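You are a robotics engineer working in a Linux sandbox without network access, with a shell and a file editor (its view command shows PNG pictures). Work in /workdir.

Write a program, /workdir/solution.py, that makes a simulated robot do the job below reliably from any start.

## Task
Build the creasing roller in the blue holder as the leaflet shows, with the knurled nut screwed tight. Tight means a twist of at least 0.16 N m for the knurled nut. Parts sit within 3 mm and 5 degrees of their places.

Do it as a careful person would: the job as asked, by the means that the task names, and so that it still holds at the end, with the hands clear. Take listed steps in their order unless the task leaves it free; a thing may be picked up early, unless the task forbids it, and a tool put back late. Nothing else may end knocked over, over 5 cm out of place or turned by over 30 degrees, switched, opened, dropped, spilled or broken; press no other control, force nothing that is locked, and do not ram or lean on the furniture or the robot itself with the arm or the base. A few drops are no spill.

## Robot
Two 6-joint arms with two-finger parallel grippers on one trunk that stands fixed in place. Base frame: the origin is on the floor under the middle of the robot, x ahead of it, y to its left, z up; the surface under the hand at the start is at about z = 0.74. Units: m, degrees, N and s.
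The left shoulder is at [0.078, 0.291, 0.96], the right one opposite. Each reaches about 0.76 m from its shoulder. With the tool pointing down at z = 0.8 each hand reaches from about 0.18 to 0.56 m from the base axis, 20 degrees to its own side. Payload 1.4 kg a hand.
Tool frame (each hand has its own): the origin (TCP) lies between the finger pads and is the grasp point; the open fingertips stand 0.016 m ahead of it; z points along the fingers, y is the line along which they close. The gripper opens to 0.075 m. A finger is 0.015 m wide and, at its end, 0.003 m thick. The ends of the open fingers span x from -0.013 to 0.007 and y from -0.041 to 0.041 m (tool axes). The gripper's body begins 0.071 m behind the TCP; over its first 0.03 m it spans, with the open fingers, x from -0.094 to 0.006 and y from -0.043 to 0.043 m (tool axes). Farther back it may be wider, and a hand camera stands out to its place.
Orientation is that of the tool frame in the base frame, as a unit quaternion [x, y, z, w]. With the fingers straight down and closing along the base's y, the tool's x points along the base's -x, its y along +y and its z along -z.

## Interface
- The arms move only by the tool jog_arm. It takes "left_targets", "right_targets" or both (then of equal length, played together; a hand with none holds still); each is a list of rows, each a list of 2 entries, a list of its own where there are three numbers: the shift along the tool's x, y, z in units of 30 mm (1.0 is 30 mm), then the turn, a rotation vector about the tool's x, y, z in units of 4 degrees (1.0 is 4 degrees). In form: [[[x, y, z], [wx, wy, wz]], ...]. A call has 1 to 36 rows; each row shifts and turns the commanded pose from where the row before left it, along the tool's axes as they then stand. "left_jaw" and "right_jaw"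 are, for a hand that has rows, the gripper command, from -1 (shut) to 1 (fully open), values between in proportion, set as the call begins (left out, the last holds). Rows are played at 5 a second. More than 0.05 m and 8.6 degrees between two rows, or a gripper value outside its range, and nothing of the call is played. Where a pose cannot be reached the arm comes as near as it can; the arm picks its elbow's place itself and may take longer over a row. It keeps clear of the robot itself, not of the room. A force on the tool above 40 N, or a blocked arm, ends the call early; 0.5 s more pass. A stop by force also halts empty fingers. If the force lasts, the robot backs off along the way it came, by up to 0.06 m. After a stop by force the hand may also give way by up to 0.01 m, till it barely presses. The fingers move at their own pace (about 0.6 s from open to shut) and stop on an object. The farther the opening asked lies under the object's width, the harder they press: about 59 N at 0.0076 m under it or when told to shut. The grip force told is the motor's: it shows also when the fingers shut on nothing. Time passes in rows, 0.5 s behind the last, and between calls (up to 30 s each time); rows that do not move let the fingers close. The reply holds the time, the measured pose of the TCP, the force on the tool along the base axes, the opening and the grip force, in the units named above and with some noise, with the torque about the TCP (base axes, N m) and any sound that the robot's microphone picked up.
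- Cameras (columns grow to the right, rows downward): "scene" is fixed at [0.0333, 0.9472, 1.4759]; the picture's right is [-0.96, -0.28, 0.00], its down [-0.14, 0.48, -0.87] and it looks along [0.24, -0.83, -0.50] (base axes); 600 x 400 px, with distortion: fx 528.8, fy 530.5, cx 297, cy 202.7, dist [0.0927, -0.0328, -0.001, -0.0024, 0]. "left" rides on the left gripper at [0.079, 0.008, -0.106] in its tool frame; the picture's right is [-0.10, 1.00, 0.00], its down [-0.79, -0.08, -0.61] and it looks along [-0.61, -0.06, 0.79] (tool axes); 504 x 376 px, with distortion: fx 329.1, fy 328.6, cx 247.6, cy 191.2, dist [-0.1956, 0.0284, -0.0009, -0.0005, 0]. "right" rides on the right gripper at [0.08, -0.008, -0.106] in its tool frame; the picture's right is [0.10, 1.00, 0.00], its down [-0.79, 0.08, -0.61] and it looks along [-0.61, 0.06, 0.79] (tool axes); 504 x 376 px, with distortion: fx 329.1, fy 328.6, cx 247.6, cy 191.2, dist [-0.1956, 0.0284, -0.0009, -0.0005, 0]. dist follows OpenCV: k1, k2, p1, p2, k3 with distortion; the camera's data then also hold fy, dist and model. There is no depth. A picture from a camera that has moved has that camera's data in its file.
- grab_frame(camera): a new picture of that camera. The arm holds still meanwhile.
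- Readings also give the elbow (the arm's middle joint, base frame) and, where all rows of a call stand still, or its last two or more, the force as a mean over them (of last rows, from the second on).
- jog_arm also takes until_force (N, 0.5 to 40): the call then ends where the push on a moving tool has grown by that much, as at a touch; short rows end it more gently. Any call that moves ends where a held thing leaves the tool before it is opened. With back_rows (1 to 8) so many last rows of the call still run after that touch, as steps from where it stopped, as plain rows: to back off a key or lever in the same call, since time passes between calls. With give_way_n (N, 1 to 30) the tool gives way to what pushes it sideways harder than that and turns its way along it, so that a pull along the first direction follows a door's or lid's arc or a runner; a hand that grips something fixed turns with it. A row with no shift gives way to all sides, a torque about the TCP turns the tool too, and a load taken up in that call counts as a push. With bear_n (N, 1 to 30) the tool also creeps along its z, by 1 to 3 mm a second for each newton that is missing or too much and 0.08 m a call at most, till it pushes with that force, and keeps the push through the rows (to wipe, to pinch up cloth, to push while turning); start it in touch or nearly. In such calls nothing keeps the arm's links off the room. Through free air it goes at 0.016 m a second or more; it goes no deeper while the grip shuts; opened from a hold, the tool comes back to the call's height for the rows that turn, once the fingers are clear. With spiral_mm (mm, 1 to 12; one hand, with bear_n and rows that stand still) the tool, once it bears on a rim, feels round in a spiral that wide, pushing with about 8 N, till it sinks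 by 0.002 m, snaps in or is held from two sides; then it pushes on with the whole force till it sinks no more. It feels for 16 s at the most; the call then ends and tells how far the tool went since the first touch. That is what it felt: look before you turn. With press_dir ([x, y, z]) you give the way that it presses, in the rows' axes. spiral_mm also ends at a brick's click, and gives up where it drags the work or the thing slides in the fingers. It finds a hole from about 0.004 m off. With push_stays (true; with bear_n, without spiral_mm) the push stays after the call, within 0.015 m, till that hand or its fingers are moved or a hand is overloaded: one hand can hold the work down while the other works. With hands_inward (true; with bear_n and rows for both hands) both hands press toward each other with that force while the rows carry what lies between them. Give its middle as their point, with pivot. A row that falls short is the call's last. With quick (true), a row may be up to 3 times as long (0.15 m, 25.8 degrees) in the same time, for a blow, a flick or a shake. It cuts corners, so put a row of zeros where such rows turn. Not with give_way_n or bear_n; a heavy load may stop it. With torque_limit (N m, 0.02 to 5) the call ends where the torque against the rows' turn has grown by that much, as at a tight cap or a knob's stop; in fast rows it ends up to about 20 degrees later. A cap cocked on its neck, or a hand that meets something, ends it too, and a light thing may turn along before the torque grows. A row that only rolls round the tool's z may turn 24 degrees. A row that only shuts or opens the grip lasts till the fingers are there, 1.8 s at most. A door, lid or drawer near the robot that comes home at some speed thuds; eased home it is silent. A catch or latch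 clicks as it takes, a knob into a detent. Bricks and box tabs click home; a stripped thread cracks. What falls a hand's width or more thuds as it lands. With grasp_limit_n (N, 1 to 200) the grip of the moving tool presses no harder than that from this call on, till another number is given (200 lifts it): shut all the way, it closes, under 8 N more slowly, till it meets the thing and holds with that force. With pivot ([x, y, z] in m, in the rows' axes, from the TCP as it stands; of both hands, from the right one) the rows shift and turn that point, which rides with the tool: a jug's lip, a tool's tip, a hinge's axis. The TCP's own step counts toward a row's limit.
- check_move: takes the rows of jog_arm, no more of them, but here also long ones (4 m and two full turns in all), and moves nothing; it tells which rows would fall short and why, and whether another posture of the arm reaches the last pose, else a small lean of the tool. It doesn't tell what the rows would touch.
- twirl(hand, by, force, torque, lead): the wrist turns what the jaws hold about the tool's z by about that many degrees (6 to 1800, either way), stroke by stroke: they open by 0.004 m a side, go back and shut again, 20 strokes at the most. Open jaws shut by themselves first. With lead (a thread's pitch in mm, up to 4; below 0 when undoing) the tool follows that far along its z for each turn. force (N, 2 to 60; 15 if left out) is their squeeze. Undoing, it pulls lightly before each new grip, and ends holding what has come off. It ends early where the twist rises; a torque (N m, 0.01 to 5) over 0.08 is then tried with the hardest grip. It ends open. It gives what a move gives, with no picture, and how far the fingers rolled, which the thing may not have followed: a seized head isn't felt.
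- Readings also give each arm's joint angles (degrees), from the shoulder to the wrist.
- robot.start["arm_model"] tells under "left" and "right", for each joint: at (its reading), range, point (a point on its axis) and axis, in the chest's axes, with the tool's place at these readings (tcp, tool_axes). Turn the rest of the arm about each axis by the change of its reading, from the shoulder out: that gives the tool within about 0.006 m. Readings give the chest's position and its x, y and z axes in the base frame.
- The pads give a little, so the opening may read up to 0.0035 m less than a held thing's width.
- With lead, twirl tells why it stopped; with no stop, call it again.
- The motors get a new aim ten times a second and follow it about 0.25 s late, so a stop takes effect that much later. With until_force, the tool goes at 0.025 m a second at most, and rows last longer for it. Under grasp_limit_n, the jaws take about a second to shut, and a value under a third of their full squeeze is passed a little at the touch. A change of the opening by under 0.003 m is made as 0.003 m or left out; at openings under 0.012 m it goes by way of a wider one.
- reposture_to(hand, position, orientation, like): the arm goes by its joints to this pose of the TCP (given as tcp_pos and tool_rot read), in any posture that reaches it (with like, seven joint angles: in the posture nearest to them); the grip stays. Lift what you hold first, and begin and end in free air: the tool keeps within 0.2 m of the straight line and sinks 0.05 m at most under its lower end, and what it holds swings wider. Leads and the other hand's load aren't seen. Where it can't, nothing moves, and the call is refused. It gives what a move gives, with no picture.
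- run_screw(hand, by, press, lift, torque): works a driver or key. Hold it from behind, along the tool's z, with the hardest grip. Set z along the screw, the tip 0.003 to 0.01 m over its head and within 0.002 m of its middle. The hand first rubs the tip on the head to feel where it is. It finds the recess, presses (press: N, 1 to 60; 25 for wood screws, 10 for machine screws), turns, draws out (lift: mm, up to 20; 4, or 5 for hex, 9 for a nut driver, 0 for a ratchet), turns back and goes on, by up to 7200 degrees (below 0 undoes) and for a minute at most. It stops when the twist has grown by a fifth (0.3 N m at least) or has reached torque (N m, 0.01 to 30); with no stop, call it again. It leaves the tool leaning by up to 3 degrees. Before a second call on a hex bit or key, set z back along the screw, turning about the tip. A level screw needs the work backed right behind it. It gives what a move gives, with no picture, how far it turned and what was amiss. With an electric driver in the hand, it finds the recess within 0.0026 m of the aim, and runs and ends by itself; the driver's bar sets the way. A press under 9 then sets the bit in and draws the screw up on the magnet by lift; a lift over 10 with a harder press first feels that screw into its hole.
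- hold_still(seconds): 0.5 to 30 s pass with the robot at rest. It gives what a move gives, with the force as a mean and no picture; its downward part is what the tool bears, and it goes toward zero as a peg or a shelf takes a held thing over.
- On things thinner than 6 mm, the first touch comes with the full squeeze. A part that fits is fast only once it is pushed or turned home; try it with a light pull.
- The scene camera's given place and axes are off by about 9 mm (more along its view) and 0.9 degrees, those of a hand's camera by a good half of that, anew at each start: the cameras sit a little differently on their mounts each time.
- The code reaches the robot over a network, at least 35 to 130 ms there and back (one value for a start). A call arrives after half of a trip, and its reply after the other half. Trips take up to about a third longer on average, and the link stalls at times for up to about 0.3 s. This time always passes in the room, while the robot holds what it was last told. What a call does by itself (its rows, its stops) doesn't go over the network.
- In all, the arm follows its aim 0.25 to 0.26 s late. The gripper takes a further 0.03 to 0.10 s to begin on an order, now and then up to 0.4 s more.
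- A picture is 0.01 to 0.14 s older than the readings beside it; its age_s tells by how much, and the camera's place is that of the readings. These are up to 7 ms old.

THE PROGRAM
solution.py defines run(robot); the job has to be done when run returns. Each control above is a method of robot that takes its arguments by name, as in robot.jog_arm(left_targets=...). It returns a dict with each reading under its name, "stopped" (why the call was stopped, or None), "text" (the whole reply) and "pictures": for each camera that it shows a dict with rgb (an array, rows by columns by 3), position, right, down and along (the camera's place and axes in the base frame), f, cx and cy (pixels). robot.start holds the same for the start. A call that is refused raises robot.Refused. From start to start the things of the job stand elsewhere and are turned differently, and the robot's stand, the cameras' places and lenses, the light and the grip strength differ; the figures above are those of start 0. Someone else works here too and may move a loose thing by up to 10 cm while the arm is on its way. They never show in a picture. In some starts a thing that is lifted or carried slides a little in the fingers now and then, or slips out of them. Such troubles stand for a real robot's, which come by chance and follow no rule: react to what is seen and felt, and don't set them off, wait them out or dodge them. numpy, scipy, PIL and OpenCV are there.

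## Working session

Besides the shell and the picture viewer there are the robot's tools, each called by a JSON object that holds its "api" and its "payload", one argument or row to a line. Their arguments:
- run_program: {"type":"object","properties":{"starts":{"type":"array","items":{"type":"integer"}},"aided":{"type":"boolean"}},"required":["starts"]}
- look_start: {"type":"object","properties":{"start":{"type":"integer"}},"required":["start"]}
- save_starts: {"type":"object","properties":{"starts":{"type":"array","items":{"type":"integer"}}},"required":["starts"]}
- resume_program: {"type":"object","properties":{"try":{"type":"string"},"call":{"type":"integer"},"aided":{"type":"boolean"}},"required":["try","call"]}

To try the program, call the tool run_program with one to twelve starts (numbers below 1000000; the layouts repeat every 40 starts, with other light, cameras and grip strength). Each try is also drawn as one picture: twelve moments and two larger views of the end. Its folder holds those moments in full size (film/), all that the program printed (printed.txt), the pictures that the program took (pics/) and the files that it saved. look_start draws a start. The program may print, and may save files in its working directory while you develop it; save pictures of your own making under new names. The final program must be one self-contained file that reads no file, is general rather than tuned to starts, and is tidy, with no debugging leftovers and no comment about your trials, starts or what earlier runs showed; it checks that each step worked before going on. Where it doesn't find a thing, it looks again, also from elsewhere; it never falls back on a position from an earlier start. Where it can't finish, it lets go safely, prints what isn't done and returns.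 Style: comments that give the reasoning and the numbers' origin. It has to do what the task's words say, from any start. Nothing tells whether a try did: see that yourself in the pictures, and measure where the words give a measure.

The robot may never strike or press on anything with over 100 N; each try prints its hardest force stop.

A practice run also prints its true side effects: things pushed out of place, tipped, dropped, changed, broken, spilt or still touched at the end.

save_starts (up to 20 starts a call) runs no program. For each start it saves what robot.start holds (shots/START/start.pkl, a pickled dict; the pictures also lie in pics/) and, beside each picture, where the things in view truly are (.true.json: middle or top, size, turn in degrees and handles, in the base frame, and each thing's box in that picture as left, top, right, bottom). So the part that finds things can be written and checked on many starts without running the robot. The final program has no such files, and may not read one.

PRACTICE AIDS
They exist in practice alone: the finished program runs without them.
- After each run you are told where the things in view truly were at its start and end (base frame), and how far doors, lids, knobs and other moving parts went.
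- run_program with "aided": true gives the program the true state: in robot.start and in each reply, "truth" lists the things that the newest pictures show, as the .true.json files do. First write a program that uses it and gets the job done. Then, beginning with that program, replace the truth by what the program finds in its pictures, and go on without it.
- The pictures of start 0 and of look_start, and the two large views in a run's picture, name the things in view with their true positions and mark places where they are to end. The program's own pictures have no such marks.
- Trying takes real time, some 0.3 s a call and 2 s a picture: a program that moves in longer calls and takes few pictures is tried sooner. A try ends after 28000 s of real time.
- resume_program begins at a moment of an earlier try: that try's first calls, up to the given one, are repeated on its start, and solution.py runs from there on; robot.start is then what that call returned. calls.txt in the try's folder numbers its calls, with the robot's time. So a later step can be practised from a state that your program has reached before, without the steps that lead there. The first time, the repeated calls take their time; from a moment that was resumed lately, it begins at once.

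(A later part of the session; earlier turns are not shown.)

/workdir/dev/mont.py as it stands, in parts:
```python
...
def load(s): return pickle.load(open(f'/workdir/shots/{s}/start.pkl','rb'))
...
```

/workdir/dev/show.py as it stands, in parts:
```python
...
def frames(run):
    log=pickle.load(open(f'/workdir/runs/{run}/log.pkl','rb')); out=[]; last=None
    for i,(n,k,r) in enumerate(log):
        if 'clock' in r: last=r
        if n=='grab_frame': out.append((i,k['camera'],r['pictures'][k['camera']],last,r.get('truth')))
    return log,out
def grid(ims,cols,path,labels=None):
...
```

View /workdir/v/a.png

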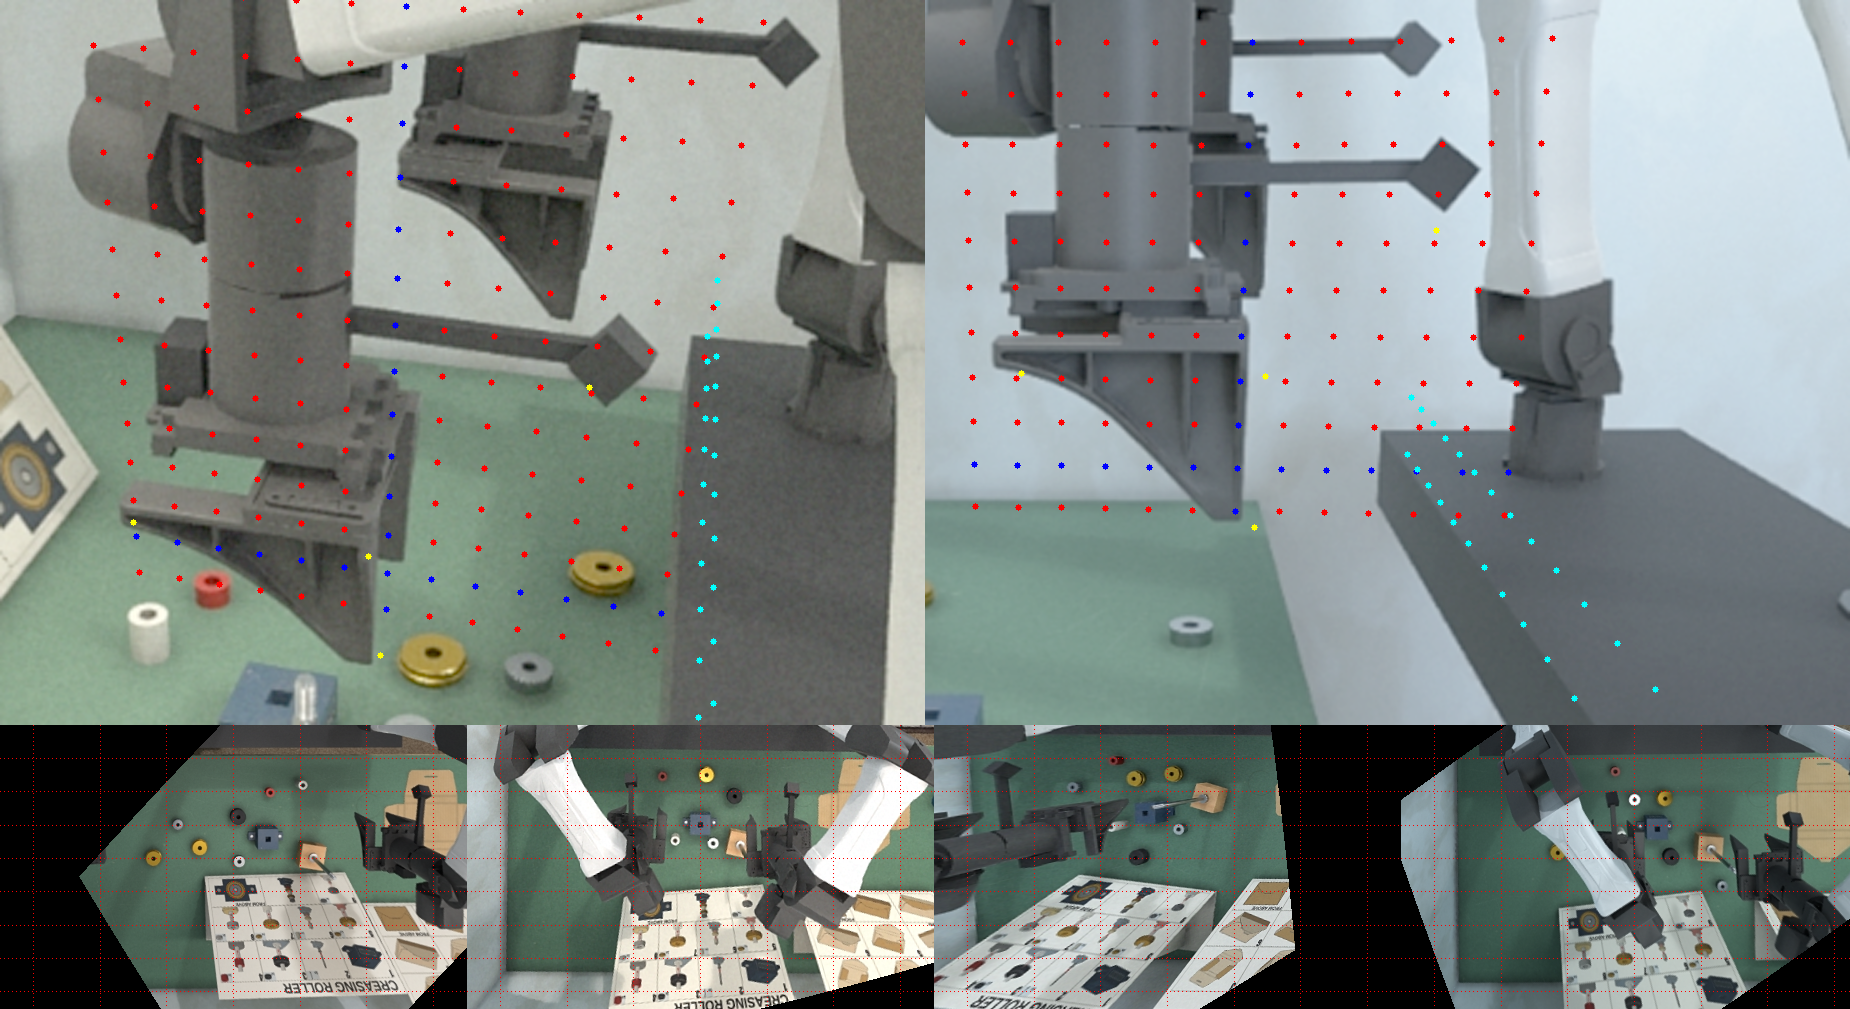

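```bash
cd /workdir; ls -la . dev runs; cat dev/kin.py dev/rig.py
```

```text
.:
total 36
drwxr-xr-x  8 agent agent 4096 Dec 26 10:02 .
drwxr-xr-x 22 root  root  4096 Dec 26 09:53 ..
drwxr-xr-x  3 agent agent 4096 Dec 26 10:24 dev
drwxr-xr-x  2 agent agent 4096 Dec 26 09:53 pics
drwxr-xr-x  9 agent agent 4096 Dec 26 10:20 runs
drwxr-xr-x 42 agent agent 4096 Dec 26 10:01 shots
-rw-r--r--  1 agent agent 1202 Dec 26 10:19 solution.py
drwxr-xr-x  3 agent agent 4096 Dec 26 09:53 start0
drwxr-xr-x  2 agent agent 4096 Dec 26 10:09 v

dev:
total 193496
drwxr-xr-x 3 agent agent     4096 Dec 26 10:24 .
drwxr-xr-x 8 agent agent     4096 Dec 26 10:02 ..
-rw-r--r-- 1 agent agent 50067105 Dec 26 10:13 005_start27.obs
-rw-r--r-- 1 agent agent 50052601 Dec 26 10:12 005_start5.obs
-rw-r--r-- 1 agent agent 50046219 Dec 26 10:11 005_start8.obs
drwxr-xr-x 2 agent agent     4096 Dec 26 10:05 __pycache__
-rw-r--r-- 1 agent agent      663 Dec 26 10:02 base.py
-rw-r--r-- 1 agent agent     1552 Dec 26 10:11 calib0.py
-rw-r--r-- 1 agent agent     2414 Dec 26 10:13 calib1.py
-rw-r--r-- 1 agent agent     2473 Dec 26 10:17 calib2.py
-rw-r--r-- 1 agent agent     3131 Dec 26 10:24 calib3.py
-rw-r--r-- 1 agent agent 47823856 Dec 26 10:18 cams5.pkl
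-rw-r--r-- 1 agent agent      857 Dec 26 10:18 holder0.py
-rw-r--r-- 1 agent agent     1504 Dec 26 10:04 kin.py
-rw-r--r-- 1 agent agent     1463 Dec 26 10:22 lay.py
-rw-r--r-- 1 agent agent     1940 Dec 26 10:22 lay2.py
-rw-r--r-- 1 agent agent    65814 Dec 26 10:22 layouts.pkl
-rw-r--r-- 1 agent agent      533 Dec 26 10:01 mont.py
-rw-r--r-- 1 agent agent     1947 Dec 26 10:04 rig.py
-rw-r--r-- 1 agent agent      820 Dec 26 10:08 show.py
-rw-r--r-- 1 agent agent     2431 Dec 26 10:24 tips0.py
-rw-r--r-- 1 agent agent     4454 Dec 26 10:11 vis0.py

runs:
total 36
drwxr-xr-x 9 agent agent 4096 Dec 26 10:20 .
drwxr-xr-x 8 agent agent 4096 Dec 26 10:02 ..
drwxr-xr-x 3 agent agent 4096 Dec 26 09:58 002_start1
drwxr-xr-x 4 agent agent 4096 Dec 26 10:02 004_start8
drwxr-xr-x 4 agent agent 4096 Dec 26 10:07 005_start27
drwxr-xr-x 4 agent agent 4096 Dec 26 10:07 005_start5
drwxr-xr-x 4 agent agent 4096 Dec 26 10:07 005_start8
drwxr-xr-x 4 agent agent 4096 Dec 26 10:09 006_start8
drwxr-xr-x 4 agent agent 4096 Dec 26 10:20 007_start5
import numpy as np
from scipy.spatial.transform import Rotation as Rot
def rotv(v):
    t=np.linalg.norm(v)
    if t<1e-12: return np.eye(3)
    k=np.asarray(v)/t; K=np.array([[0,-k[2],k[1]],[k[2],0,-k[0]],[-k[1],k[0],0]])
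    return np.eye(3)+np.sin(t)*K+(1-np.cos(t))*K@K
def logR(R): return Rot.from_matrix(R).as_rotvec()
J=[0,1,3,4,5,6]
class Kin:
    def __init__(s,start,h):
        m=start['arm_model'][h]; c=np.array(start['chest position'])
        s.q0=np.radians(m['at'])[J]; s.lim=np.radians(m['range'])[J]
        s.pt=np.array(m['point'])[J]+c; s.ax=np.array(m['axis'])[J]; s.ax/=np.linalg.norm(s.ax,axis=1)[:,None]
        s.p0=np.array(m['tcp'])+c; s.R0=Rot.from_matrix(np.array(m['tool_axes']).T).as_matrix()
    def fk(s,q,full=False):
        R=np.eye(3); t=np.zeros(3); P=[];A=[]
        for i in range(6):
            P.append(R@s.pt[i]+t); A.append(R@s.ax[i])
            Q=rotv(s.ax[i]*(q[i]-s.q0[i])); t=t+R@(s.pt[i]-Q@s.pt[i]); R=R@Q
        p=R@s.p0+t; Rt=R@s.R0
        if full: return p,Rt,np.array(P),np.array(A)
        return p,Rt
    def ik(s,p,R,q=None,it=40):
        q=(s.q0 if q is None else q).copy()
        for _ in range(it):
            a,B,P,A=s.fk(q,True); e=np.r_[p-a,0.2*logR(R@B.T)]
            if np.linalg.norm(e)<1e-5: break
            Jm=np.vstack([np.cross(A,a-P).T,0.2*A.T])
            d=np.linalg.solve(Jm.T@Jm+1e-5*np.eye(6),Jm.T@e); d*=min(1,0.4/np.abs(d).max())
            q=np.clip(q+d,s.lim[:,0],s.lim[:,1])
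        return q,np.linalg.norm(e)
import numpy as np, pickle, time, os, atexit
from kin import *
DOWN=np.diag([-1.,1,-1])
def R_(ax,deg): return Rot.from_euler(ax,deg,degrees=True).as_matrix()
def pose(r,h): return np.array(r[h+'_tcp_pos']), Rot.from_quat(r[h+'_tool_rot']).as_matrix()
def rows_between(p0,R0,p1,R1,step=0.03,dstep=6.0,nmin=1):
    rv=logR(R0.T@R1)
    n=max(nmin,int(np.ceil(np.linalg.norm(p1-p0)/step)),int(np.ceil(np.degrees(np.linalg.norm(rv))/dstep)))
    rows=[]
    for i in range(n):
        Ri=R0@rotv(rv*i/n)
        rows.append([[float(v) for v in Ri.T@(p1-p0)/n/0.03],[float(v) for v in np.degrees(rv)/n/4]])
    return rows
def ori(yaw,tilt): return R_('z',yaw)@R_('y',-tilt)@DOWN
class Rig:
    def __init__(s,robot):
        s.robot=robot; s.r=robot.start; s.log=[('start',{},robot.start)]
        s.cmd={h:pose(s.r,h) for h in('left','right')}
        s.kin={h:Kin(robot.start,h) for h in('left','right')}
    def call(s,name,**k):
        r=getattr(s.robot,name)(**k); s.log.append((name,k,r))
        if 'clock' in r: s.r=r
        return r
    def move(s,h,p,R,step=0.03,dstep=6,**k):
        p=np.array(p,float); rows=rows_between(*s.cmd[h],p,R,step,dstep)
        for i in range(0,len(rows),36):
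            r=s.call('jog_arm',**{h+'_targets':rows[i:i+36]},**k)
        s.cmd[h]=(p,R)
        if 'out of reach' in r['text'] or r['stopped']:
            print('!!',[l for l in r['text'].split('\n') if 'reach' in l],r['stopped']); s.cmd[h]=pose(r,h)
        return r
    def jaw(s,h,v,**k): return s.call('jog_arm',**{h+'_targets':[[[0,0,0],[0,0,0]]],h+'_jaw':v},**k)
    def look(s,h): return s.call('grab_frame',camera=h)
    def save(s): pickle.dump(s.log,open('log.pkl','wb'))
    def yaw(s,h,p): return np.degrees(np.arctan2(p[1]-(0.3 if h=='left' else -0.3),p[0]-0.06))
    def park(s,h):
        sg=1 if h=='left' else -1
        p=s.cmd[h][0].copy(); p[2]=max(p[2],1.0)
        s.move(h,p,s.cmd[h][1]); s.move(h,(0.25,sg*0.36,1.0),DOWN)
```

```bash
cd /workdir; cat dev/vis0.py dev/tips0.py dev/show.py dev/mont.py
```

```text
import numpy as np, cv2
from kin import rotv, logR
from scipy.optimize import least_squares
from scipy import ndimage as ndi
class Cam:
    def __init__(s,pic,pos=None,R=None):
        s.pic=pic; s.rgb=pic['rgb']; s.f=np.array([pic['f'],pic['fy']]); s.c=np.array([pic['cx'],pic['cy']]); s.d=np.array(pic['dist'],float)
        s.pos=np.array(pic['position']) if pos is None else pos
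        if R is None:
            U,_,V=np.linalg.svd(np.array([pic['right'],pic['down'],pic['along']]).T); R=U@V
        s.R=R
    def moved(s,pos,R): return Cam(s.pic,pos,R)
    def pix(s,P):
        x=P[...,0]/P[...,2]; y=P[...,1]/P[...,2]; r2=x*x+y*y; k1,k2,p1,p2,k3=s.d
        k=1+r2*(k1+r2*(k2+r2*k3))
        return np.stack([x*k+2*p1*x*y+p2*(r2+2*x*x),y*k+p1*(r2+2*y*y)+2*p2*x*y],-1)*s.f+s.c
    def project(s,P): return s.pix((np.asarray(P)-s.pos)@s.R)
    def ray(s,uv):
        uv=np.asarray(uv,float); n=(uv-s.c)/s.f; P=np.concatenate([n,np.ones(n.shape[:-1]+(1,))],-1)
        for _ in range(15): P[...,:2]+=(uv-s.pix(P))/s.f
        return P@s.R.T
    def at_z(s,uv,z):
        d=s.ray(uv); return s.pos+d*((z-s.pos[2])/d[...,2])[...,None]
def sample(img,uv):
    sh=uv.shape[:-1]; m=uv.reshape(-1,2)
    out=np.stack([ndi.map_coordinates(img[...,c],[m[:,1],m[:,0]],order=1,mode='nearest') for c in range(img.shape[2])],-1)
    return out.reshape(sh+(img.shape[2],))

TABLE=0.74
def tones(rgb):
    L=np.log(cv2.GaussianBlur(rgb.astype(np.float32),(0,0),0.7)+6)
    t=np.dstack([L[...,1]-0.5*(L[...,0]+L[...,2]),L[...,2]-L[...,0],L.max(2)])
    mat=(t[...,0]>0.14)&(t[...,0]<0.30)&(np.abs(t[...,1])<0.35)
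    m=np.median(t[mat],axis=0) if mat.sum()>500 else np.array([0.2,0.05,4.7])
    t[...,1:]-=m[1:].astype(np.float32)
    return t
def plan(cam,t,z,box=(0.13,0.75,-0.5,0.5),res=0.001):
    xs=np.arange(box[0],box[1],res); ys=np.arange(box[2],box[3],res)
    P=np.stack(np.broadcast_arrays(xs[:,None],ys[None,:],z),-1)
    C=((P-cam.pos)@cam.R).astype(np.float32); ok=(C[...,2]>0.03)&(C[...,0]**2+C[...,1]**2<(1.3*C[...,2])**2)
    C[~ok]=(0,0,1); uv=cam.pix(C).astype(np.float32); h,w=t.shape[:2]
    ok&=(uv[...,0]>1)&(uv[...,0]<w-2)&(uv[...,1]>1)&(uv[...,1]<h-2)
    return cv2.remap(t,uv[...,0],uv[...,1],cv2.INTER_LINEAR,borderMode=cv2.BORDER_REPLICATE),ok,P
def bores(cam,z=0.757):
    t=tones(cam.rgb); im,ok,P=plan(cam,t,z)
    sm=cv2.GaussianBlur(im,(0,0),1.2); core=cv2.GaussianBlur(im[...,2],(0,0),2.0)
    offs=[(int(round(9.5*np.cos(a))),int(round(9.5*np.sin(a)))) for a in np.arange(12)*np.pi/6]
    ring=np.array([np.roll(sm,o,(0,1)) for o in offs]); 
    okk=cv2.erode(ok.astype(np.uint8),np.ones((21,21)))>0
    face=ring.mean(0)
    score=(ring[...,2].min(0)-core)*okk
    pk=(score==ndi.maximum_filter(score,15))&(score>0.12)
    out=[]
    for i,j in zip(*np.nonzero(pk)):
        out.append(dict(p=P[i,j],score=score[i,j],face=face[i,j],sd=ring[:,i,j].std(0),ij=(i,j)))
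    return out,im,ok
def edges(img,uv,nrm,w,pol=0):
    s=np.arange(-w-1,w+1.01,0.5)
    pr=sample(img,uv[:,None]+s[None,:,None]*nrm[:,None])
    d=pr[:,2:]-pr[:,:-2]; s=s[1:-1]
    g=np.linalg.norm(d,axis=2) if pol==0 else np.maximum(pol*d.sum(2)/np.sqrt(d.shape[2]),0)
    k=np.argmax(g[:,1:-1]*np.exp(-0.5*(s[1:-1]/(w+0.5))**2),1)+1; i=np.arange(len(k))
    for _ in range(2):
        k=np.clip(k+(g[i,k+1]>g[i,k]).astype(int)-(g[i,k-1]>g[i,k]),1,len(s)-2)
    a,b,c=g[i,k-1],g[i,k],g[i,k+1]
    off=s[k]+0.25*np.clip((a-c)/np.minimum(a-2*b+c,-1e-6),-1,1)
    return off,b
def fit_circle(cam,c,r,pol=0,ws=(4,2,1.5),n=48,arc=None):
    img=cv2.GaussianBlur(cam.rgb.astype(np.float32),(0,0),0.6)
    a=np.arange(n)*2*np.pi/n if arc is None else arc; U=np.stack([np.cos(a),np.sin(a),0*a],1); Tn=np.stack([-np.sin(a),np.cos(a),0*a],1)
    c=np.array(c,float)
    for w in ws:
        uv=cam.project(c+r*U); tg=cam.project(c+r*U+1e-4*Tn)-uv; nr=np.stack([tg[:,1],-tg[:,0]],1); nr/=np.linalg.norm(nr,axis=1)[:,None]
        dr=cam.project(c+(r+1e-4)*U)-uv; nr*=np.sign((nr*dr).sum(1))[:,None]
        off,st=edges(img,uv,nr,w,pol)
        Jm=np.stack([((cam.project(c+r*U+1e-4*np.array(e))-uv)*nr).sum(1) for e in ((1,0,0),(0,1,0))]+[(dr*nr).sum(1)],1)/1e-4
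        W0=np.minimum(st/(np.median(st)+1e-6),1); x=np.zeros(3)
        for it in range(6):
            e=off-Jm@x; W=W0/(1+(e/(0.25*w))**2) if it else W0
            x=np.linalg.solve(Jm.T@(W[:,None]*Jm)+np.eye(3),Jm.T@(W*off))
        c[:2]+=x[:2]; r+=x[2]
    return c,r,np.sqrt(np.mean((off-Jm@x)**2))
from show import *
from vis0 import *
from mont import load
from rig import pose
np.set_printoptions(precision=2,suppress=True,linewidth=170)
def apex(cam,uv0,win=26):
    t=tones(cam.rgb); u0,v0=np.round(uv0).astype(int)
    sub=cv2.GaussianBlur(t[v0-win:v0+win+20,u0-win:u0+win],(0,0),0.8); m=(sub[...,0]<0.12)&(sub[...,2]<-0.15)
    lab,n=ndi.label(m); ids=[i for i in np.unique(lab[-1]) if i]
    if not ids: return None
    k=max(ids,key=lambda i:(lab==i).sum()); vv,uu=np.nonzero(lab==k); top=vv.min()
    if top<3 or (vv==top+5).sum()>13: return None
    u=uu[vv<=top+2].mean()+u0-win; v=float(top+v0-win)
    around=sample(t,np.array([u,v])+np.array([[0,-6],[-9,0],[9,0],[-12,5],[12,5]]))
    if around[:,0].min()<0.13: return None
    G=cv2.GaussianBlur(cam.rgb[...,1].astype(np.float32),(0,0),0.6)[...,None]
    for _ in range(2):
        off,_s=edges(G,np.array([[u-1,v],[u,v],[u+1,v]]),np.tile([0.,-1],(3,1)),3,1); v-=off.mean()
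        off,_s=edges(G,np.array([[u-4,v+3],[u-4,v+4],[u+4,v+3],[u+4,v+4]]),np.array([[-1.,0],[-1,0],[1,0],[1,0]]),3,1); u+=(off[2:].mean()-off[:2].mean())/2
    return np.array([u,v])
if __name__=='__main__':
    out=[]
    for s in range(40):
        d=load(s)
        for h in('left','right'):
            cam=Cam(d['pictures'][h]); m=d['arm_model'][h]; p=np.array(d[h+'_tcp_pos']); R=np.array(m['tool_axes']).T
            a=[apex(cam,cam.project(p+R@[0.006,sg*0.039,0.016])) for sg in(-1,1)]
            if a[0] is None or a[1] is None: continue
            rays=[cam.ray(x)@R for x in a]; c=(cam.pos-p)@R
            rays=[x/np.hypot(x[0],x[2]) for x in rays]; k=0.079/(rays[1][1]-rays[0][1])
            out.append([*(c+k*(rays[0]+rays[1])/2)*1e3*[1,1 if h=='left' else -1,1],np.degrees(np.arctan2(rays[1][0]-rays[0][0],rays[1][1]-rays[0][1]))])
    out=np.array(out); print(len(out),out.mean(0),np.median(out,axis=0),out.std(0),out.min(0),out.max(0))
    for run in ('005_start8','005_start5','005_start27'):
        log,fr=frames(run)
        for i0 in (36,78):
            for i,h,pic,r,_ in fr[i0:i0+4]:
                cam=Cam(pic); p,R=pose(r,h); o=r[h+'_opening']
                a=[apex(cam,cam.project(p+R@[0.006,sg*(o/2+0.0015),0.016]),18 if o<0.03 else 26) for sg in(-1,1)]
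                if a[0] is None or a[1] is None: continue
                rays=[cam.ray(x)@R for x in a]; rays=[x/np.hypot(x[0],x[2]) for x in rays]; print(run,h,o,round(rays[1][1]-rays[0][1],4),*a)
import pickle,sys,cv2,numpy as np
def frames(run):
    log=pickle.load(open(f'/workdir/runs/{run}/log.pkl','rb')); out=[]; last=None
    for i,(n,k,r) in enumerate(log):
        if 'clock' in r: last=r
        if n=='grab_frame': out.append((i,k['camera'],r['pictures'][k['camera']],last,r.get('truth')))
    return log,out
def grid(ims,cols,path,labels=None):
    ims=[np.ascontiguousarray(i).copy() for i in ims]
    if labels:
        for i,l in zip(ims,labels): cv2.putText(i,str(l),(4,16),0,0.5,(255,0,255),1)
    H=max(i.shape[0] for i in ims); W=max(i.shape[1] for i in ims)
    ims=[cv2.copyMakeBorder(i,0,H-i.shape[0],0,W-i.shape[1],0) for i in ims]
    while len(ims)%cols: ims.append(np.zeros_like(ims[0]))
    cv2.imwrite(path,np.vstack([np.hstack(ims[i:i+cols]) for i in range(0,len(ims),cols)])[:,:,::-1])
import pickle,sys,cv2,numpy as np
def load(s): return pickle.load(open(f'/workdir/shots/{s}/start.pkl','rb'))
if __name__=='__main__':
    out=sys.argv[1]; rows=[]
    for s in sys.argv[2:]:
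        d=load(s); ims=[]
        for c in ['scene','left','right']:
            im=d['pictures'][c]['rgb']; im=cv2.copyMakeBorder(im,0,400-im.shape[0],0,0,cv2.BORDER_CONSTANT)
            ims.append(im)
        r=np.hstack(ims).copy(); cv2.putText(r,s,(5,20),0,0.7,(255,0,0),2); rows.append(r)
    cv2.imwrite(out,np.vstack(rows)[:,:,::-1])
```

```bash
cd /workdir; cat dev/calib2.py; echo ------; cat dev/calib3.py
```

```text
from calib1 import *
def skew(v): return np.array([[0,-v[2],v[1]],[v[2],0,-v[0]],[-v[1],v[0],0]])
def projJ(c,X):
    C=(X-c.pos)@c.R; uv=c.pix(C); D=np.stack([(c.pix(C+1e-6*e)-uv)/1e-6 for e in np.eye(3)],-1)@c.R.T
    return uv,D
def fit2(tops,F,basis,prior,sf=np.zeros(6),spx=0.12,verbose=True):
    n=len(tops); k=len(prior); x=np.zeros(2*(k+6)+2*n); pr=np.r_[prior,[0.004]*3,[0.01]*3]; pr=np.r_[pr,pr,[0.0003]*2*n]
    for it in range(8):
        H=np.diag(1/pr**2); g=-x/pr**2; L=tops.copy(); L[:,:2]+=x[2*(k+6):].reshape(n,2); E=[]; ll=0; Z=[]
        for f in F:
            o=0 if f['h']=='left' else k+6; B=basis(f); c=posed(f,B@x[o:o+k],x[o+k:o+k+6]); X=L[f['k']]
            uv,D=projJ(c,X); e=(f['uv']-uv).ravel()
            Jt=np.concatenate([-D,np.cross(D,(X-c.pos)[:,None])],2).reshape(-1,6)
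            Jq=Jt@np.vstack([np.cross(f['A'],c.pos-f['P']).T,f['A'].T])
            Jx=np.zeros((len(e),len(x))); Jx[:,o:o+k]=Jq@B; Jx[:,o+k:o+k+3]=Jt[:,:3]@c.R; Jx[:,o+k+3:o+k+6]=Jt[:,3:]@c.R
            for i,kk in enumerate(f['k']): Jx[2*i:2*i+2,2*(k+6)+2*kk:2*(k+6)+2*kk+2]=D[i,:,:2]
            S=np.diag(f.get('var',np.ones(len(e)))*spx**2)+(Jq*sf**2)@Jq.T; W=np.linalg.inv(S)
            z=(sf**2)*(Jq.T@W@e); e2=e-Jq@z; Z.append(z)
            if it>1: f['var']=1+(e2/(3*spx))**2
            H+=Jx.T@W@Jx; g+=Jx.T@W@e; E.append(e2); ll+=e@W@e+np.linalg.slogdet(S)[1]
        x+=np.linalg.solve(H,g)
    for f in F: f.pop('var')
    E=np.concatenate(E); ll+=np.linalg.slogdet(H)[1]+2*np.log(pr).sum()+((x/pr)**2).sum()
    print('rms',E.std().round(3),'med',np.median(abs(E)).round(3),'nll',round(ll),'frame sd',np.degrees(np.std(Z,axis=0)))
    sd=np.sqrt(np.diag(np.linalg.inv(H)))
    if verbose:
        for o in (0,k+6):
            print('   ',*[np.degrees(x[o+i:o+min(i+6,k)]) for i in range(0,k,6)],'mount',x[o+k:o+k+3]*1e3,np.degrees(x[o+k+3:o+k+6]))
        print('  sd',*[np.degrees(sd[i:min(i+6,k)]) for i in range(0,k,6)],'mount',sd[k:k+3]*1e3,np.degrees(sd[k+3:k+6]))
    return x,np.array(Z)
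if __name__=='__main__':
  for run in sys.argv[1:]:
    tops,F=prep(run); print(run); I=np.eye(6); r=np.radians
    fit2(tops,F,lambda f:I,[0.03]*6,r([0.1,0.1,0.1,0.1,0.1,0.1]))
    fit2(tops,F,lambda f:np.hstack([I,np.diag(f['tau'])]),[0.03]*6+[0.002]*3+[0.02]*3,r([0.1]*6))
    for s in (0.0,0.02,0.05):
        fit2(tops,F,lambda f:np.hstack([I,np.diag(f['tau']),np.diag(f['dir'])]),[0.03]*6+[0.002]*3+[0.02]*3+[0.003]*6,r([s]*6),verbose=s==0.02)
------
from calib1 import *
from calib2 import projJ
# generic linear twist model on top of offsets
def fit3(tops,F,basis,prior,tw,twp,sf,spx=0.1,tag=''):
    n=len(tops); k=len(prior); m=len(twp); K=k+6+m; x=np.zeros(2*K+2*n); pr=np.r_[prior,[0.004]*3,[0.006]*3,twp]; pr=np.r_[pr,pr,[0.0003]*2*n]
    for it in range(7):
        H=np.diag(1/pr**2); g=-x/pr**2; L=tops.copy(); L[:,:2]+=x[2*K:].reshape(n,2); E=[]; ll=0; Z=[]
        for f in F:
            o=0 if f['h']=='left' else K; B=basis(f); c=posed(f,B@x[o:o+k],x[o+k:o+k+6]); X=L[f['k']]
            T=tw(f,c) if m else np.zeros((6,0)); t=T@x[o+k+6:o+K]; c=c.moved(c.pos+t[:3],rotv(t[3:])@c.R)
            uv,D=projJ(c,X); e=(f['uv']-uv).ravel()
            Jt=np.concatenate([-D,np.cross(D,(X-c.pos)[:,None])],2).reshape(-1,6)
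            Jq=Jt@np.vstack([np.cross(f['A'],c.pos-f['P']).T,f['A'].T])
            Jx=np.zeros((len(e),len(x))); Jx[:,o:o+k]=Jq@B; Jx[:,o+k:o+k+3]=Jt[:,:3]@c.R; Jx[:,o+k+3:o+k+6]=Jt[:,3:]@c.R; Jx[:,o+k+6:o+K]=Jt@T
            for i,kk in enumerate(f['k']): Jx[2*i:2*i+2,2*K+2*kk:2*K+2*kk+2]=D[i,:,:2]
            S=np.diag(f.get('var',np.ones(len(e)))*spx**2)+(Jq*sf**2)@Jq.T; W=np.linalg.inv(S)
            z=(sf**2)*(Jq.T@W@e); e2=e-Jq@z; Z.append(z)
            if it>1: f['var']=1+(e2/(3*spx))**2
            H+=Jx.T@W@Jx; g+=Jx.T@W@e; E.append(e2); ll+=e@W@e+np.linalg.slogdet(S)[1]
        x+=np.linalg.solve(H,g)
    for f in F: f.pop('var')
    E=np.concatenate(E); ll+=np.linalg.slogdet(H)[1]+2*np.log(pr).sum()+((x/pr)**2).sum()
    print(tag,'rms',E.std().round(3),'nll',round(ll),'frame sd',np.degrees(np.std(Z,axis=0)))
    return x,K
def geom(f,c):
    cols=[]
    for j in range(6):
        a=f['A'][j]; u=np.array([1.,0,0]) if j==0 else np.cross(a,f['A'][j-1] if abs(a@f['A'][j-1])<0.9 else f['P'][j]-f['P'][j-1]); u/=np.linalg.norm(u); v=np.cross(a,u)
        for w in (u,v): cols.append(np.r_[np.cross(w,c.pos-f['P'][j]),w])
    return np.array(cols).T
def trans(f,c):
    cols=[np.r_[e,0,0,0] for e in np.eye(3)]
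    for j in (1,2,3): d=f['P'][j+1]-f['P'][j]; cols.append(np.r_[d/np.linalg.norm(d),0,0,0])
    return np.array(cols).T
I=np.eye(6); r=np.radians
for run in sys.argv[1:]:
    tops,F=prep(run); print(run); qm={h:np.mean([f['q'] for f in F if f['h']==h],axis=0) for h in('left','right')}
    b0=lambda f:np.hstack([I,np.diag(f['tau']),np.diag(f['dir'])]); p0=[0.03]*6+[0.002]*3+[0.01]*3+[0.002]*6
    for sf in ([.05]*6,[.03]*6):
        sf=r(sf)
        fit3(tops,F,b0,p0,None,[],sf,tag='base')
        x,K=fit3(tops,F,b0,p0,geom,[0.004]*12,sf,tag='twist'); 
        x,K=fit3(tops,F,b0,p0,trans,[0.002]*6,sf,tag='trans');
        x,K=fit3(tops,F,lambda f:np.hstack([b0(f),np.diag(f['q']-qm[f['h']])]),p0+[0.01]*6,None,[],sf,tag='gain'); print('     gain%',x[18:24]*100,x[K+18:K+24]*100)
        x,K=fit3(tops,F,lambda f:np.hstack([b0(f),np.diag(np.sin(f['q'])),np.diag(np.cos(f['q']))]),p0+[0.01]*12,None,[],sf,tag='sincos')
        x,K=fit3(tops,F,lambda f:np.hstack([b0(f),np.diag(np.sin(f['q'])),np.diag(np.cos(f['q']))]),p0+[0.01]*12,lambda f,c:np.hstack([geom(f,c),trans(f,c)]),[0.004]*12+[0.002]*6,sf,tag='all')
```

```bash
cd /workdir; cat dev/calib0.py dev/calib1.py; cat solution.py; python3 -c "
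import sys; sys.path.insert(0,'dev')
from mont import load
d=load(0); print(d.keys()); print(d['text'][:1500]); print(d['arm_model']); print({k:(v if k!='rgb' else v.shape) for k,v in d['pictures']['left'].items()})
import scipy,cv2,numpy; print(scipy.__version__,cv2.__version__,numpy.__version__)"
```

```text
import sys; sys.path.insert(0,'/workdir/dev')
from show import *
from vis0 import *
from kin import *
def obs_run(run):
    log,fr=frames(run); T=[t for t in log[0][2]['truth'] if any(k in t['name'] for k in('wheel','spacer','collar','nut'))]
    tops=np.array([[*t['centre'][:2],t['foot_top_z'][1]] for t in T]); out=[]
    for n,(i,h,pic,r,_) in enumerate(fr):
        cam=Cam(pic); B,im,ok=bores(cam); o={}
        for k,t in enumerate(T):
            best=None
            for b in B:
                g,bl,l=b['face']; nm=t['name']
                good={'creasing wheel':bl<-0.7 and g>0.2,'short spacer':g<-0.2,'feed wheel':abs(g)<0.08 and abs(bl)<0.25 and l<-0.2}.get(nm,abs(g)<0.08 and abs(bl)<0.28 and l>-0.2)
                p=cam.at_z(cam.project(b['p']),tops[k,2]); d=np.linalg.norm(p-tops[k])
                if good and d<0.035 and b['sd'][0]<0.05 and (best is None or d<best[0]): best=(d,p)
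            if best:
                c,rr,e=fit_circle(cam,best[1],0.005 if 'nut' in t['name'] else 0.0063,pol=1,ws=(3,2,1.5))
                if e<0.4: o[k]=(cam.project(c),rr,e)
        out.append((h,pic,r,o))
    return log[0][2],T,tops,out
if __name__=='__main__':
    for run in ('005_start8','005_start5','005_start27'):
        st,T,tops,out=obs_run(run); pickle.dump((st,T,tops,out),open(f'/workdir/dev/{run}.obs','wb'))
        print(run,[len(o[3]) for o in out])
        for k,t in enumerate(T): 
            v=np.array([o[3][k][1:] for o in out if k in o[3]]).reshape(-1,2); print(t['name'],len(v),np.median(v,axis=0) if len(v) else '')
import sys; sys.path.insert(0,'/workdir/dev')
from show import *
from vis0 import *
from kin import *
from rig import pose
np.set_printoptions(precision=2,suppress=True,linewidth=170)
def grav(P,A,p,R):
    # rough link masses at rough centres
    ms=[(1.2,(P[1]+P[2])/2,2),(0.9,(P[2]+P[3])/2,3),(0.4,(P[3]+P[4])/2,4),(0.4,(P[4]+P[5])/2,5),(0.7,P[5]+R[:,2]*0.04,6)]
    return np.array([sum(A[j]@np.cross(c-P[j],[0,0,-9.81*m]) for m,c,n in ms if j<n) for j in range(6)])
def prep(run):
    st,T,tops,out=pickle.load(open(f'/workdir/dev/{run}.obs','rb')); K={h:Kin(st,h) for h in('left','right')}
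    F=[]; prev={}
    for h,pic,r,o in out:
        q=np.radians(r[h+'_joint angles'])[J]; p,R,P,A=K[h].fk(q,True)
        d=np.sign(q-prev[h][0]) if h in prev else 0*q
        if h in prev and np.abs(q-prev[h][0]).max()<0.005: d=prev[h][1]
        prev[h]=(q,d)
        F.append(dict(h=h,cam=Cam(pic),q=q,P=P,A=A,tau=grav(P,A,p,R),dir=d,k=list(o),uv=np.array([o[k][0] for k in o]),K=K[h],p=p,R=R))
    return tops,F
def posed(f,dq,m):
    c=f['cam']; p2,R2=f['K'].fk(f['q']+dq); D=R2@f['R'].T
    pos=p2+D@(c.pos-f['p']); R=D@c.R
    return c.moved(pos+R@m[:3],R@rotv(m[3:6]))
def fit(tops,F,flex,back,free=0):
    n=len(tops); nf=len(F)
    def un(x): return {'left':x[:24],'right':x[24:48]},x[48:48+2*n].reshape(n,2),x[48+2*n:].reshape(-1,6)
    def res(x):
        a,dl,fr=un(x); L=tops.copy(); L[:,:2]+=dl; r=[]
        for i,f in enumerate(F):
            b=a[f['h']]; dq=b[:6]+flex*b[12:18]*f['tau']+back*b[18:24]*f['dir']
            r.append(((posed(f,dq,b[6:12]).project(L[f['k']])-f['uv'])/0.2).ravel())
        pr=np.r_[[0.05]*6,[0.005]*3,[0.01]*3,[0.02]*6,[0.02]*6]
        return np.r_[np.concatenate(r),x[:24]/pr,x[24:48]/pr,dl.ravel()/0.0003]
    s=least_squares(res,np.zeros(48+2*n),loss='soft_l1',f_scale=3,x_scale=0.01,max_nfev=15)
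    m=sum(2*len(f['k']) for f in F); a,dl,_=un(s.x)
    print('flex',flex,'back',back,'rms px',np.sqrt(np.mean(s.fun[:m]**2))*0.2,'med',np.median(np.abs(s.fun[:m]))*0.2)
    for h in a: print('  ',h,'off',np.degrees(a[h][:6]),'mount',a[h][6:9]*1e3,np.degrees(a[h][9:12]),'flex',np.degrees(a[h][12:18]),'back',np.degrees(a[h][18:]))
    return a,dl
if __name__=='__main__':
  for run in sys.argv[1:]:
    tops,F=prep(run); print(run,np.array([f['tau'] for f in F]).mean(0),np.array([f['tau'] for f in F]).std(0))
    for fl,bk in((0,0),(1,0),(1,1)): fit(tops,F,fl,bk)
import sys
sys.path.insert(0,'/workdir/dev')
from rig import *
np.set_printoptions(precision=2,suppress=True,linewidth=170)
def run(robot):
    g=Rig(robot)
    try:
        g.park('left'); h='right'
        p0=np.array([0.42,-0.08,0.93]); R=ori(g.yaw(h,p0),20)
        def rep(tag):
            p,Q=pose(g.r,h); print(tag,'cmd',(g.cmd[h][0]-p0)*1e3,'got',(p-p0)*1e3,'rot',np.degrees(logR(Q@R.T)),'F',g.r[h+'_wrist_force'],g.r[h+'_ft_torque'],g.r['clock'])
        g.move(h,p0,R); rep('arrive')
        for i in range(2): g.call('hold_still',seconds=1.0); rep('hold')
        U=R_('z',g.yaw(h,p0))
        for ax in range(3):
            for d in [1,2,3,4,5,6,5,4,3,2,1,0,-1,-2,0]:
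                g.move(h,p0+U[:,ax]*d*1e-3,R); 
                p,Q=pose(g.r,h); print(ax,d,U.T@(p-p0)*1e3,'rot',U.T@np.degrees(logR(Q@R.T)),'F',U.T@g.r[h+'_wrist_force'],g.r[h+'_joint angles'])
        for i in range(12):
            d=np.random.default_rng(i).normal(size=3); d*=0.02/np.linalg.norm(d)
            g.move(h,p0+d,R); g.move(h,p0,R,step=0.005 if i%2 else 0.03); p,Q=pose(g.r,h); print('from',U.T@d*1e3,U.T@(p-p0)*1e3,'rot',U.T@np.degrees(logR(Q@R.T)),'F',U.T@g.r[h+'_wrist_force'])
    finally: g.save()
dict_keys(['stopped', 'text', 'clock', 'left_tcp_pos', 'left_tool_rot', 'left_wrist_force', 'left_ft_torque', 'left_opening', 'left_gripper_force', 'left_joint angles', 'left_elbow', 'right_tcp_pos', 'right_tool_rot', 'right_wrist_force', 'right_ft_torque', 'right_opening', 'right_gripper_force', 'right_joint angles', 'right_elbow', 'chest position', 'chest axes', 'pictures', 'arm_model'])
clock: 0.0
left_tcp_pos: [0.2979, 0.1508, 0.9669]
left_tool_rot: [0.001, 1.0, 0.002, -0.001]
left_wrist_force: [-0.3, -0.1, 0.5]
left_ft_torque: [0.0, 0.02, 0.0]
left_opening: 0.0751
left_gripper_force: 0.1
left_joint angles: [28.0, 10.5, 0.0, 96.1, 73.6, 90.1, 27.9]
left_elbow: [0.1199, 0.2681, 1.22]
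right_tcp_pos: [0.2962, -0.1531, 1.005]
right_tool_rot: [0.0, 1.0, 0.002, -0.002]
right_wrist_force: [-0.8, 0.3, -1.0]
right_ft_torque: [0.02, 0.02, -0.02]
right_opening: 0.0751
right_gripper_force: 0.0
right_joint angles: [27.5, 10.0, 0.0, 88.1, 82.0, 89.7, 27.6]
right_elbow: [0.1178, -0.2701, 1.22]
chest position: [-0.0002, 0.0, 0.96]
chest axes: [[1.0, 0.0, 0.0], [0.0, 1.0, 0.0], [0.0, 0.0, 1.0]]
{'left': {'at': [27.97, 10.48, 0.0, 96.12, 73.63, 90.12, 27.88], 'range': [[-148.0, 173.0], [-88.0, 118.0], [0.0, 0.0], [2.0, 175.0], [-88.0, 88.0], [2.0, 178.0], [-118.0, 118.0]], 'point': [[0.06, 0.3, -0.0409], [0.0777, 0.2906, 0.0], [0.0777, 0.2906, 0.0], [0.1201, 0.2681, 0.2596], [0.3426, 0.1499, 0.2471], [0.3772, 0.1316, 0.1729], [0.3422, 0.1502, 0.1378]], 'axis': [[0.0, 0.0, -1.0], [0.469, 0.8832, 0.0], [0.0, 0.0, 0.0], [0.469, 0.8832, 0.0], [0.469, 0.8832, 0.0], [0.8832, -0.469, -0.004], [0.0025, -0.0038, 1.0]], 'slides': [False, False, False, False, False, False, False], 'tcp': [0.2979, 0.1508, 0.0069], 'tool_axes': [[-1.0, 0.0015, 0.0025], [0.0015, 1.0, 0.0038], [-0.0025, 0.0038, -1.0]]}, 'right': {'at': [27.51, 9.97, 0.0, 88.08, 82.03, 89.71, 27.56], 'range': [[-148.0, 173.0], [-88.0, 118.0], [0.0, 0.0], [2.0, 175.0], [-88.0, 88.0], [2.0, 178.0], [-118.0, 118.0]], 'point': [[0.06, -0.3, -0.0409], [0.0777, -0.2907, 0.0], [0.0777, -0.2907, 0.0], [0.1182, -0.2696, 0.26], [0.3408, -0.1537, 0.2851], [0.3758, -0.1355, 0.2111], [0.3406, -0.1536, 0.1758]], 'axis': [[0.0, 0.0, 1.0], [-0.462, 0.8869, 0.0], [0.0, 0.0, 0.0], [-0.462, 0.8869, 0.0], [-0.462, 0.8869, 0.0], [-0.8869, -0.462, 0.0014], [-0.0036, 0.0038, -1.0]], 'slides': [False, False, False, False, False, False, False], 'tcp': [0.2962, -0.1531, 0.045], 'tool_axes': [[-1.0, 0.0008, 0.0036], [0.0008, 1.0, 0.0038], [-0.0036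, 0.0038, -1.0]]}}
{'position': array([0.2186, 0.1585, 1.0731]), 'right': array([0.1001, 0.995 , 0.0038]), 'down': array([ 0.7885, -0.0816,  0.6095]), 'along': array([ 0.6068, -0.058 , -0.7927]), 'f': 329.1, 'cx': 247.6, 'cy': 191.2, 'fy': 328.6, 'dist': array([-0.1956,  0.0284, -0.0009, -0.0005,  0.    ]), 'model': 'radial', 'age_s': 0.047, 'rgb': (376, 504, 3)}
1.16.1 4.12.0 2.3.5
```

View /workdir/start0/pics/000_scene.png

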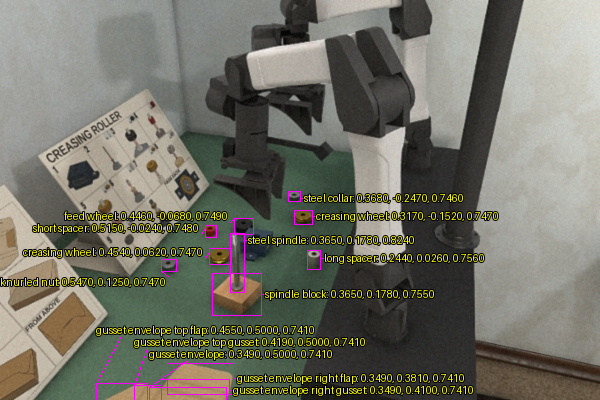

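```bash
cd /workdir; ls v; cd dev; python3 -c "
from show import *
log,fr=frames('006_start8')
print(len(fr))
for i,h,pic,r,_ in fr: print(i,h,r[h+'_tcp_pos'])
grid([f[2]['rgb'] for f in fr][:12],4,'/workdir/v/a.png',labels=range(12))
"
```

```text
a.png
b.png
m0.png
m1.png
m2.png
sc0.png
sc1.png
24
6 right [0.3149, -0.2901, 0.8013]
10 right [0.3152, -0.2904, 0.8024]
14 right [0.236, -0.1631, 0.8019]
18 right [0.2343, -0.1641, 0.8042]
22 right [0.2894, -0.1053, 0.8031]
26 right [0.2885, -0.1034, 0.8034]
30 right [0.4294, -0.1511, 0.8042]
34 right [0.4298, -0.1528, 0.803]
38 right [0.5242, -0.1022, 0.8036]
42 right [0.5234, -0.101, 0.8043]
46 right [0.4383, 0.0247, 0.8024]
50 right [0.4388, 0.0236, 0.8038]
54 right [0.3862, -0.0353, 0.8178]
58 right [0.3848, -0.0353, 0.8193]
62 right [0.3848, -0.0353, 0.8184]
66 right [0.3844, -0.035, 0.8196]
70 left [0.3409, 0.122, 0.9412]
72 left [0.3649, 0.1075, 0.9418]
74 left [0.342, 0.1216, 0.9407]
76 left [0.3424, 0.123, 0.9394]
78 left [0.318, 0.1372, 0.9204]
80 left [0.3124, 0.124, 0.919]
82 left [0.3045, 0.1383, 0.8746]
84 left [0.3047, 0.1384, 0.8746]
```

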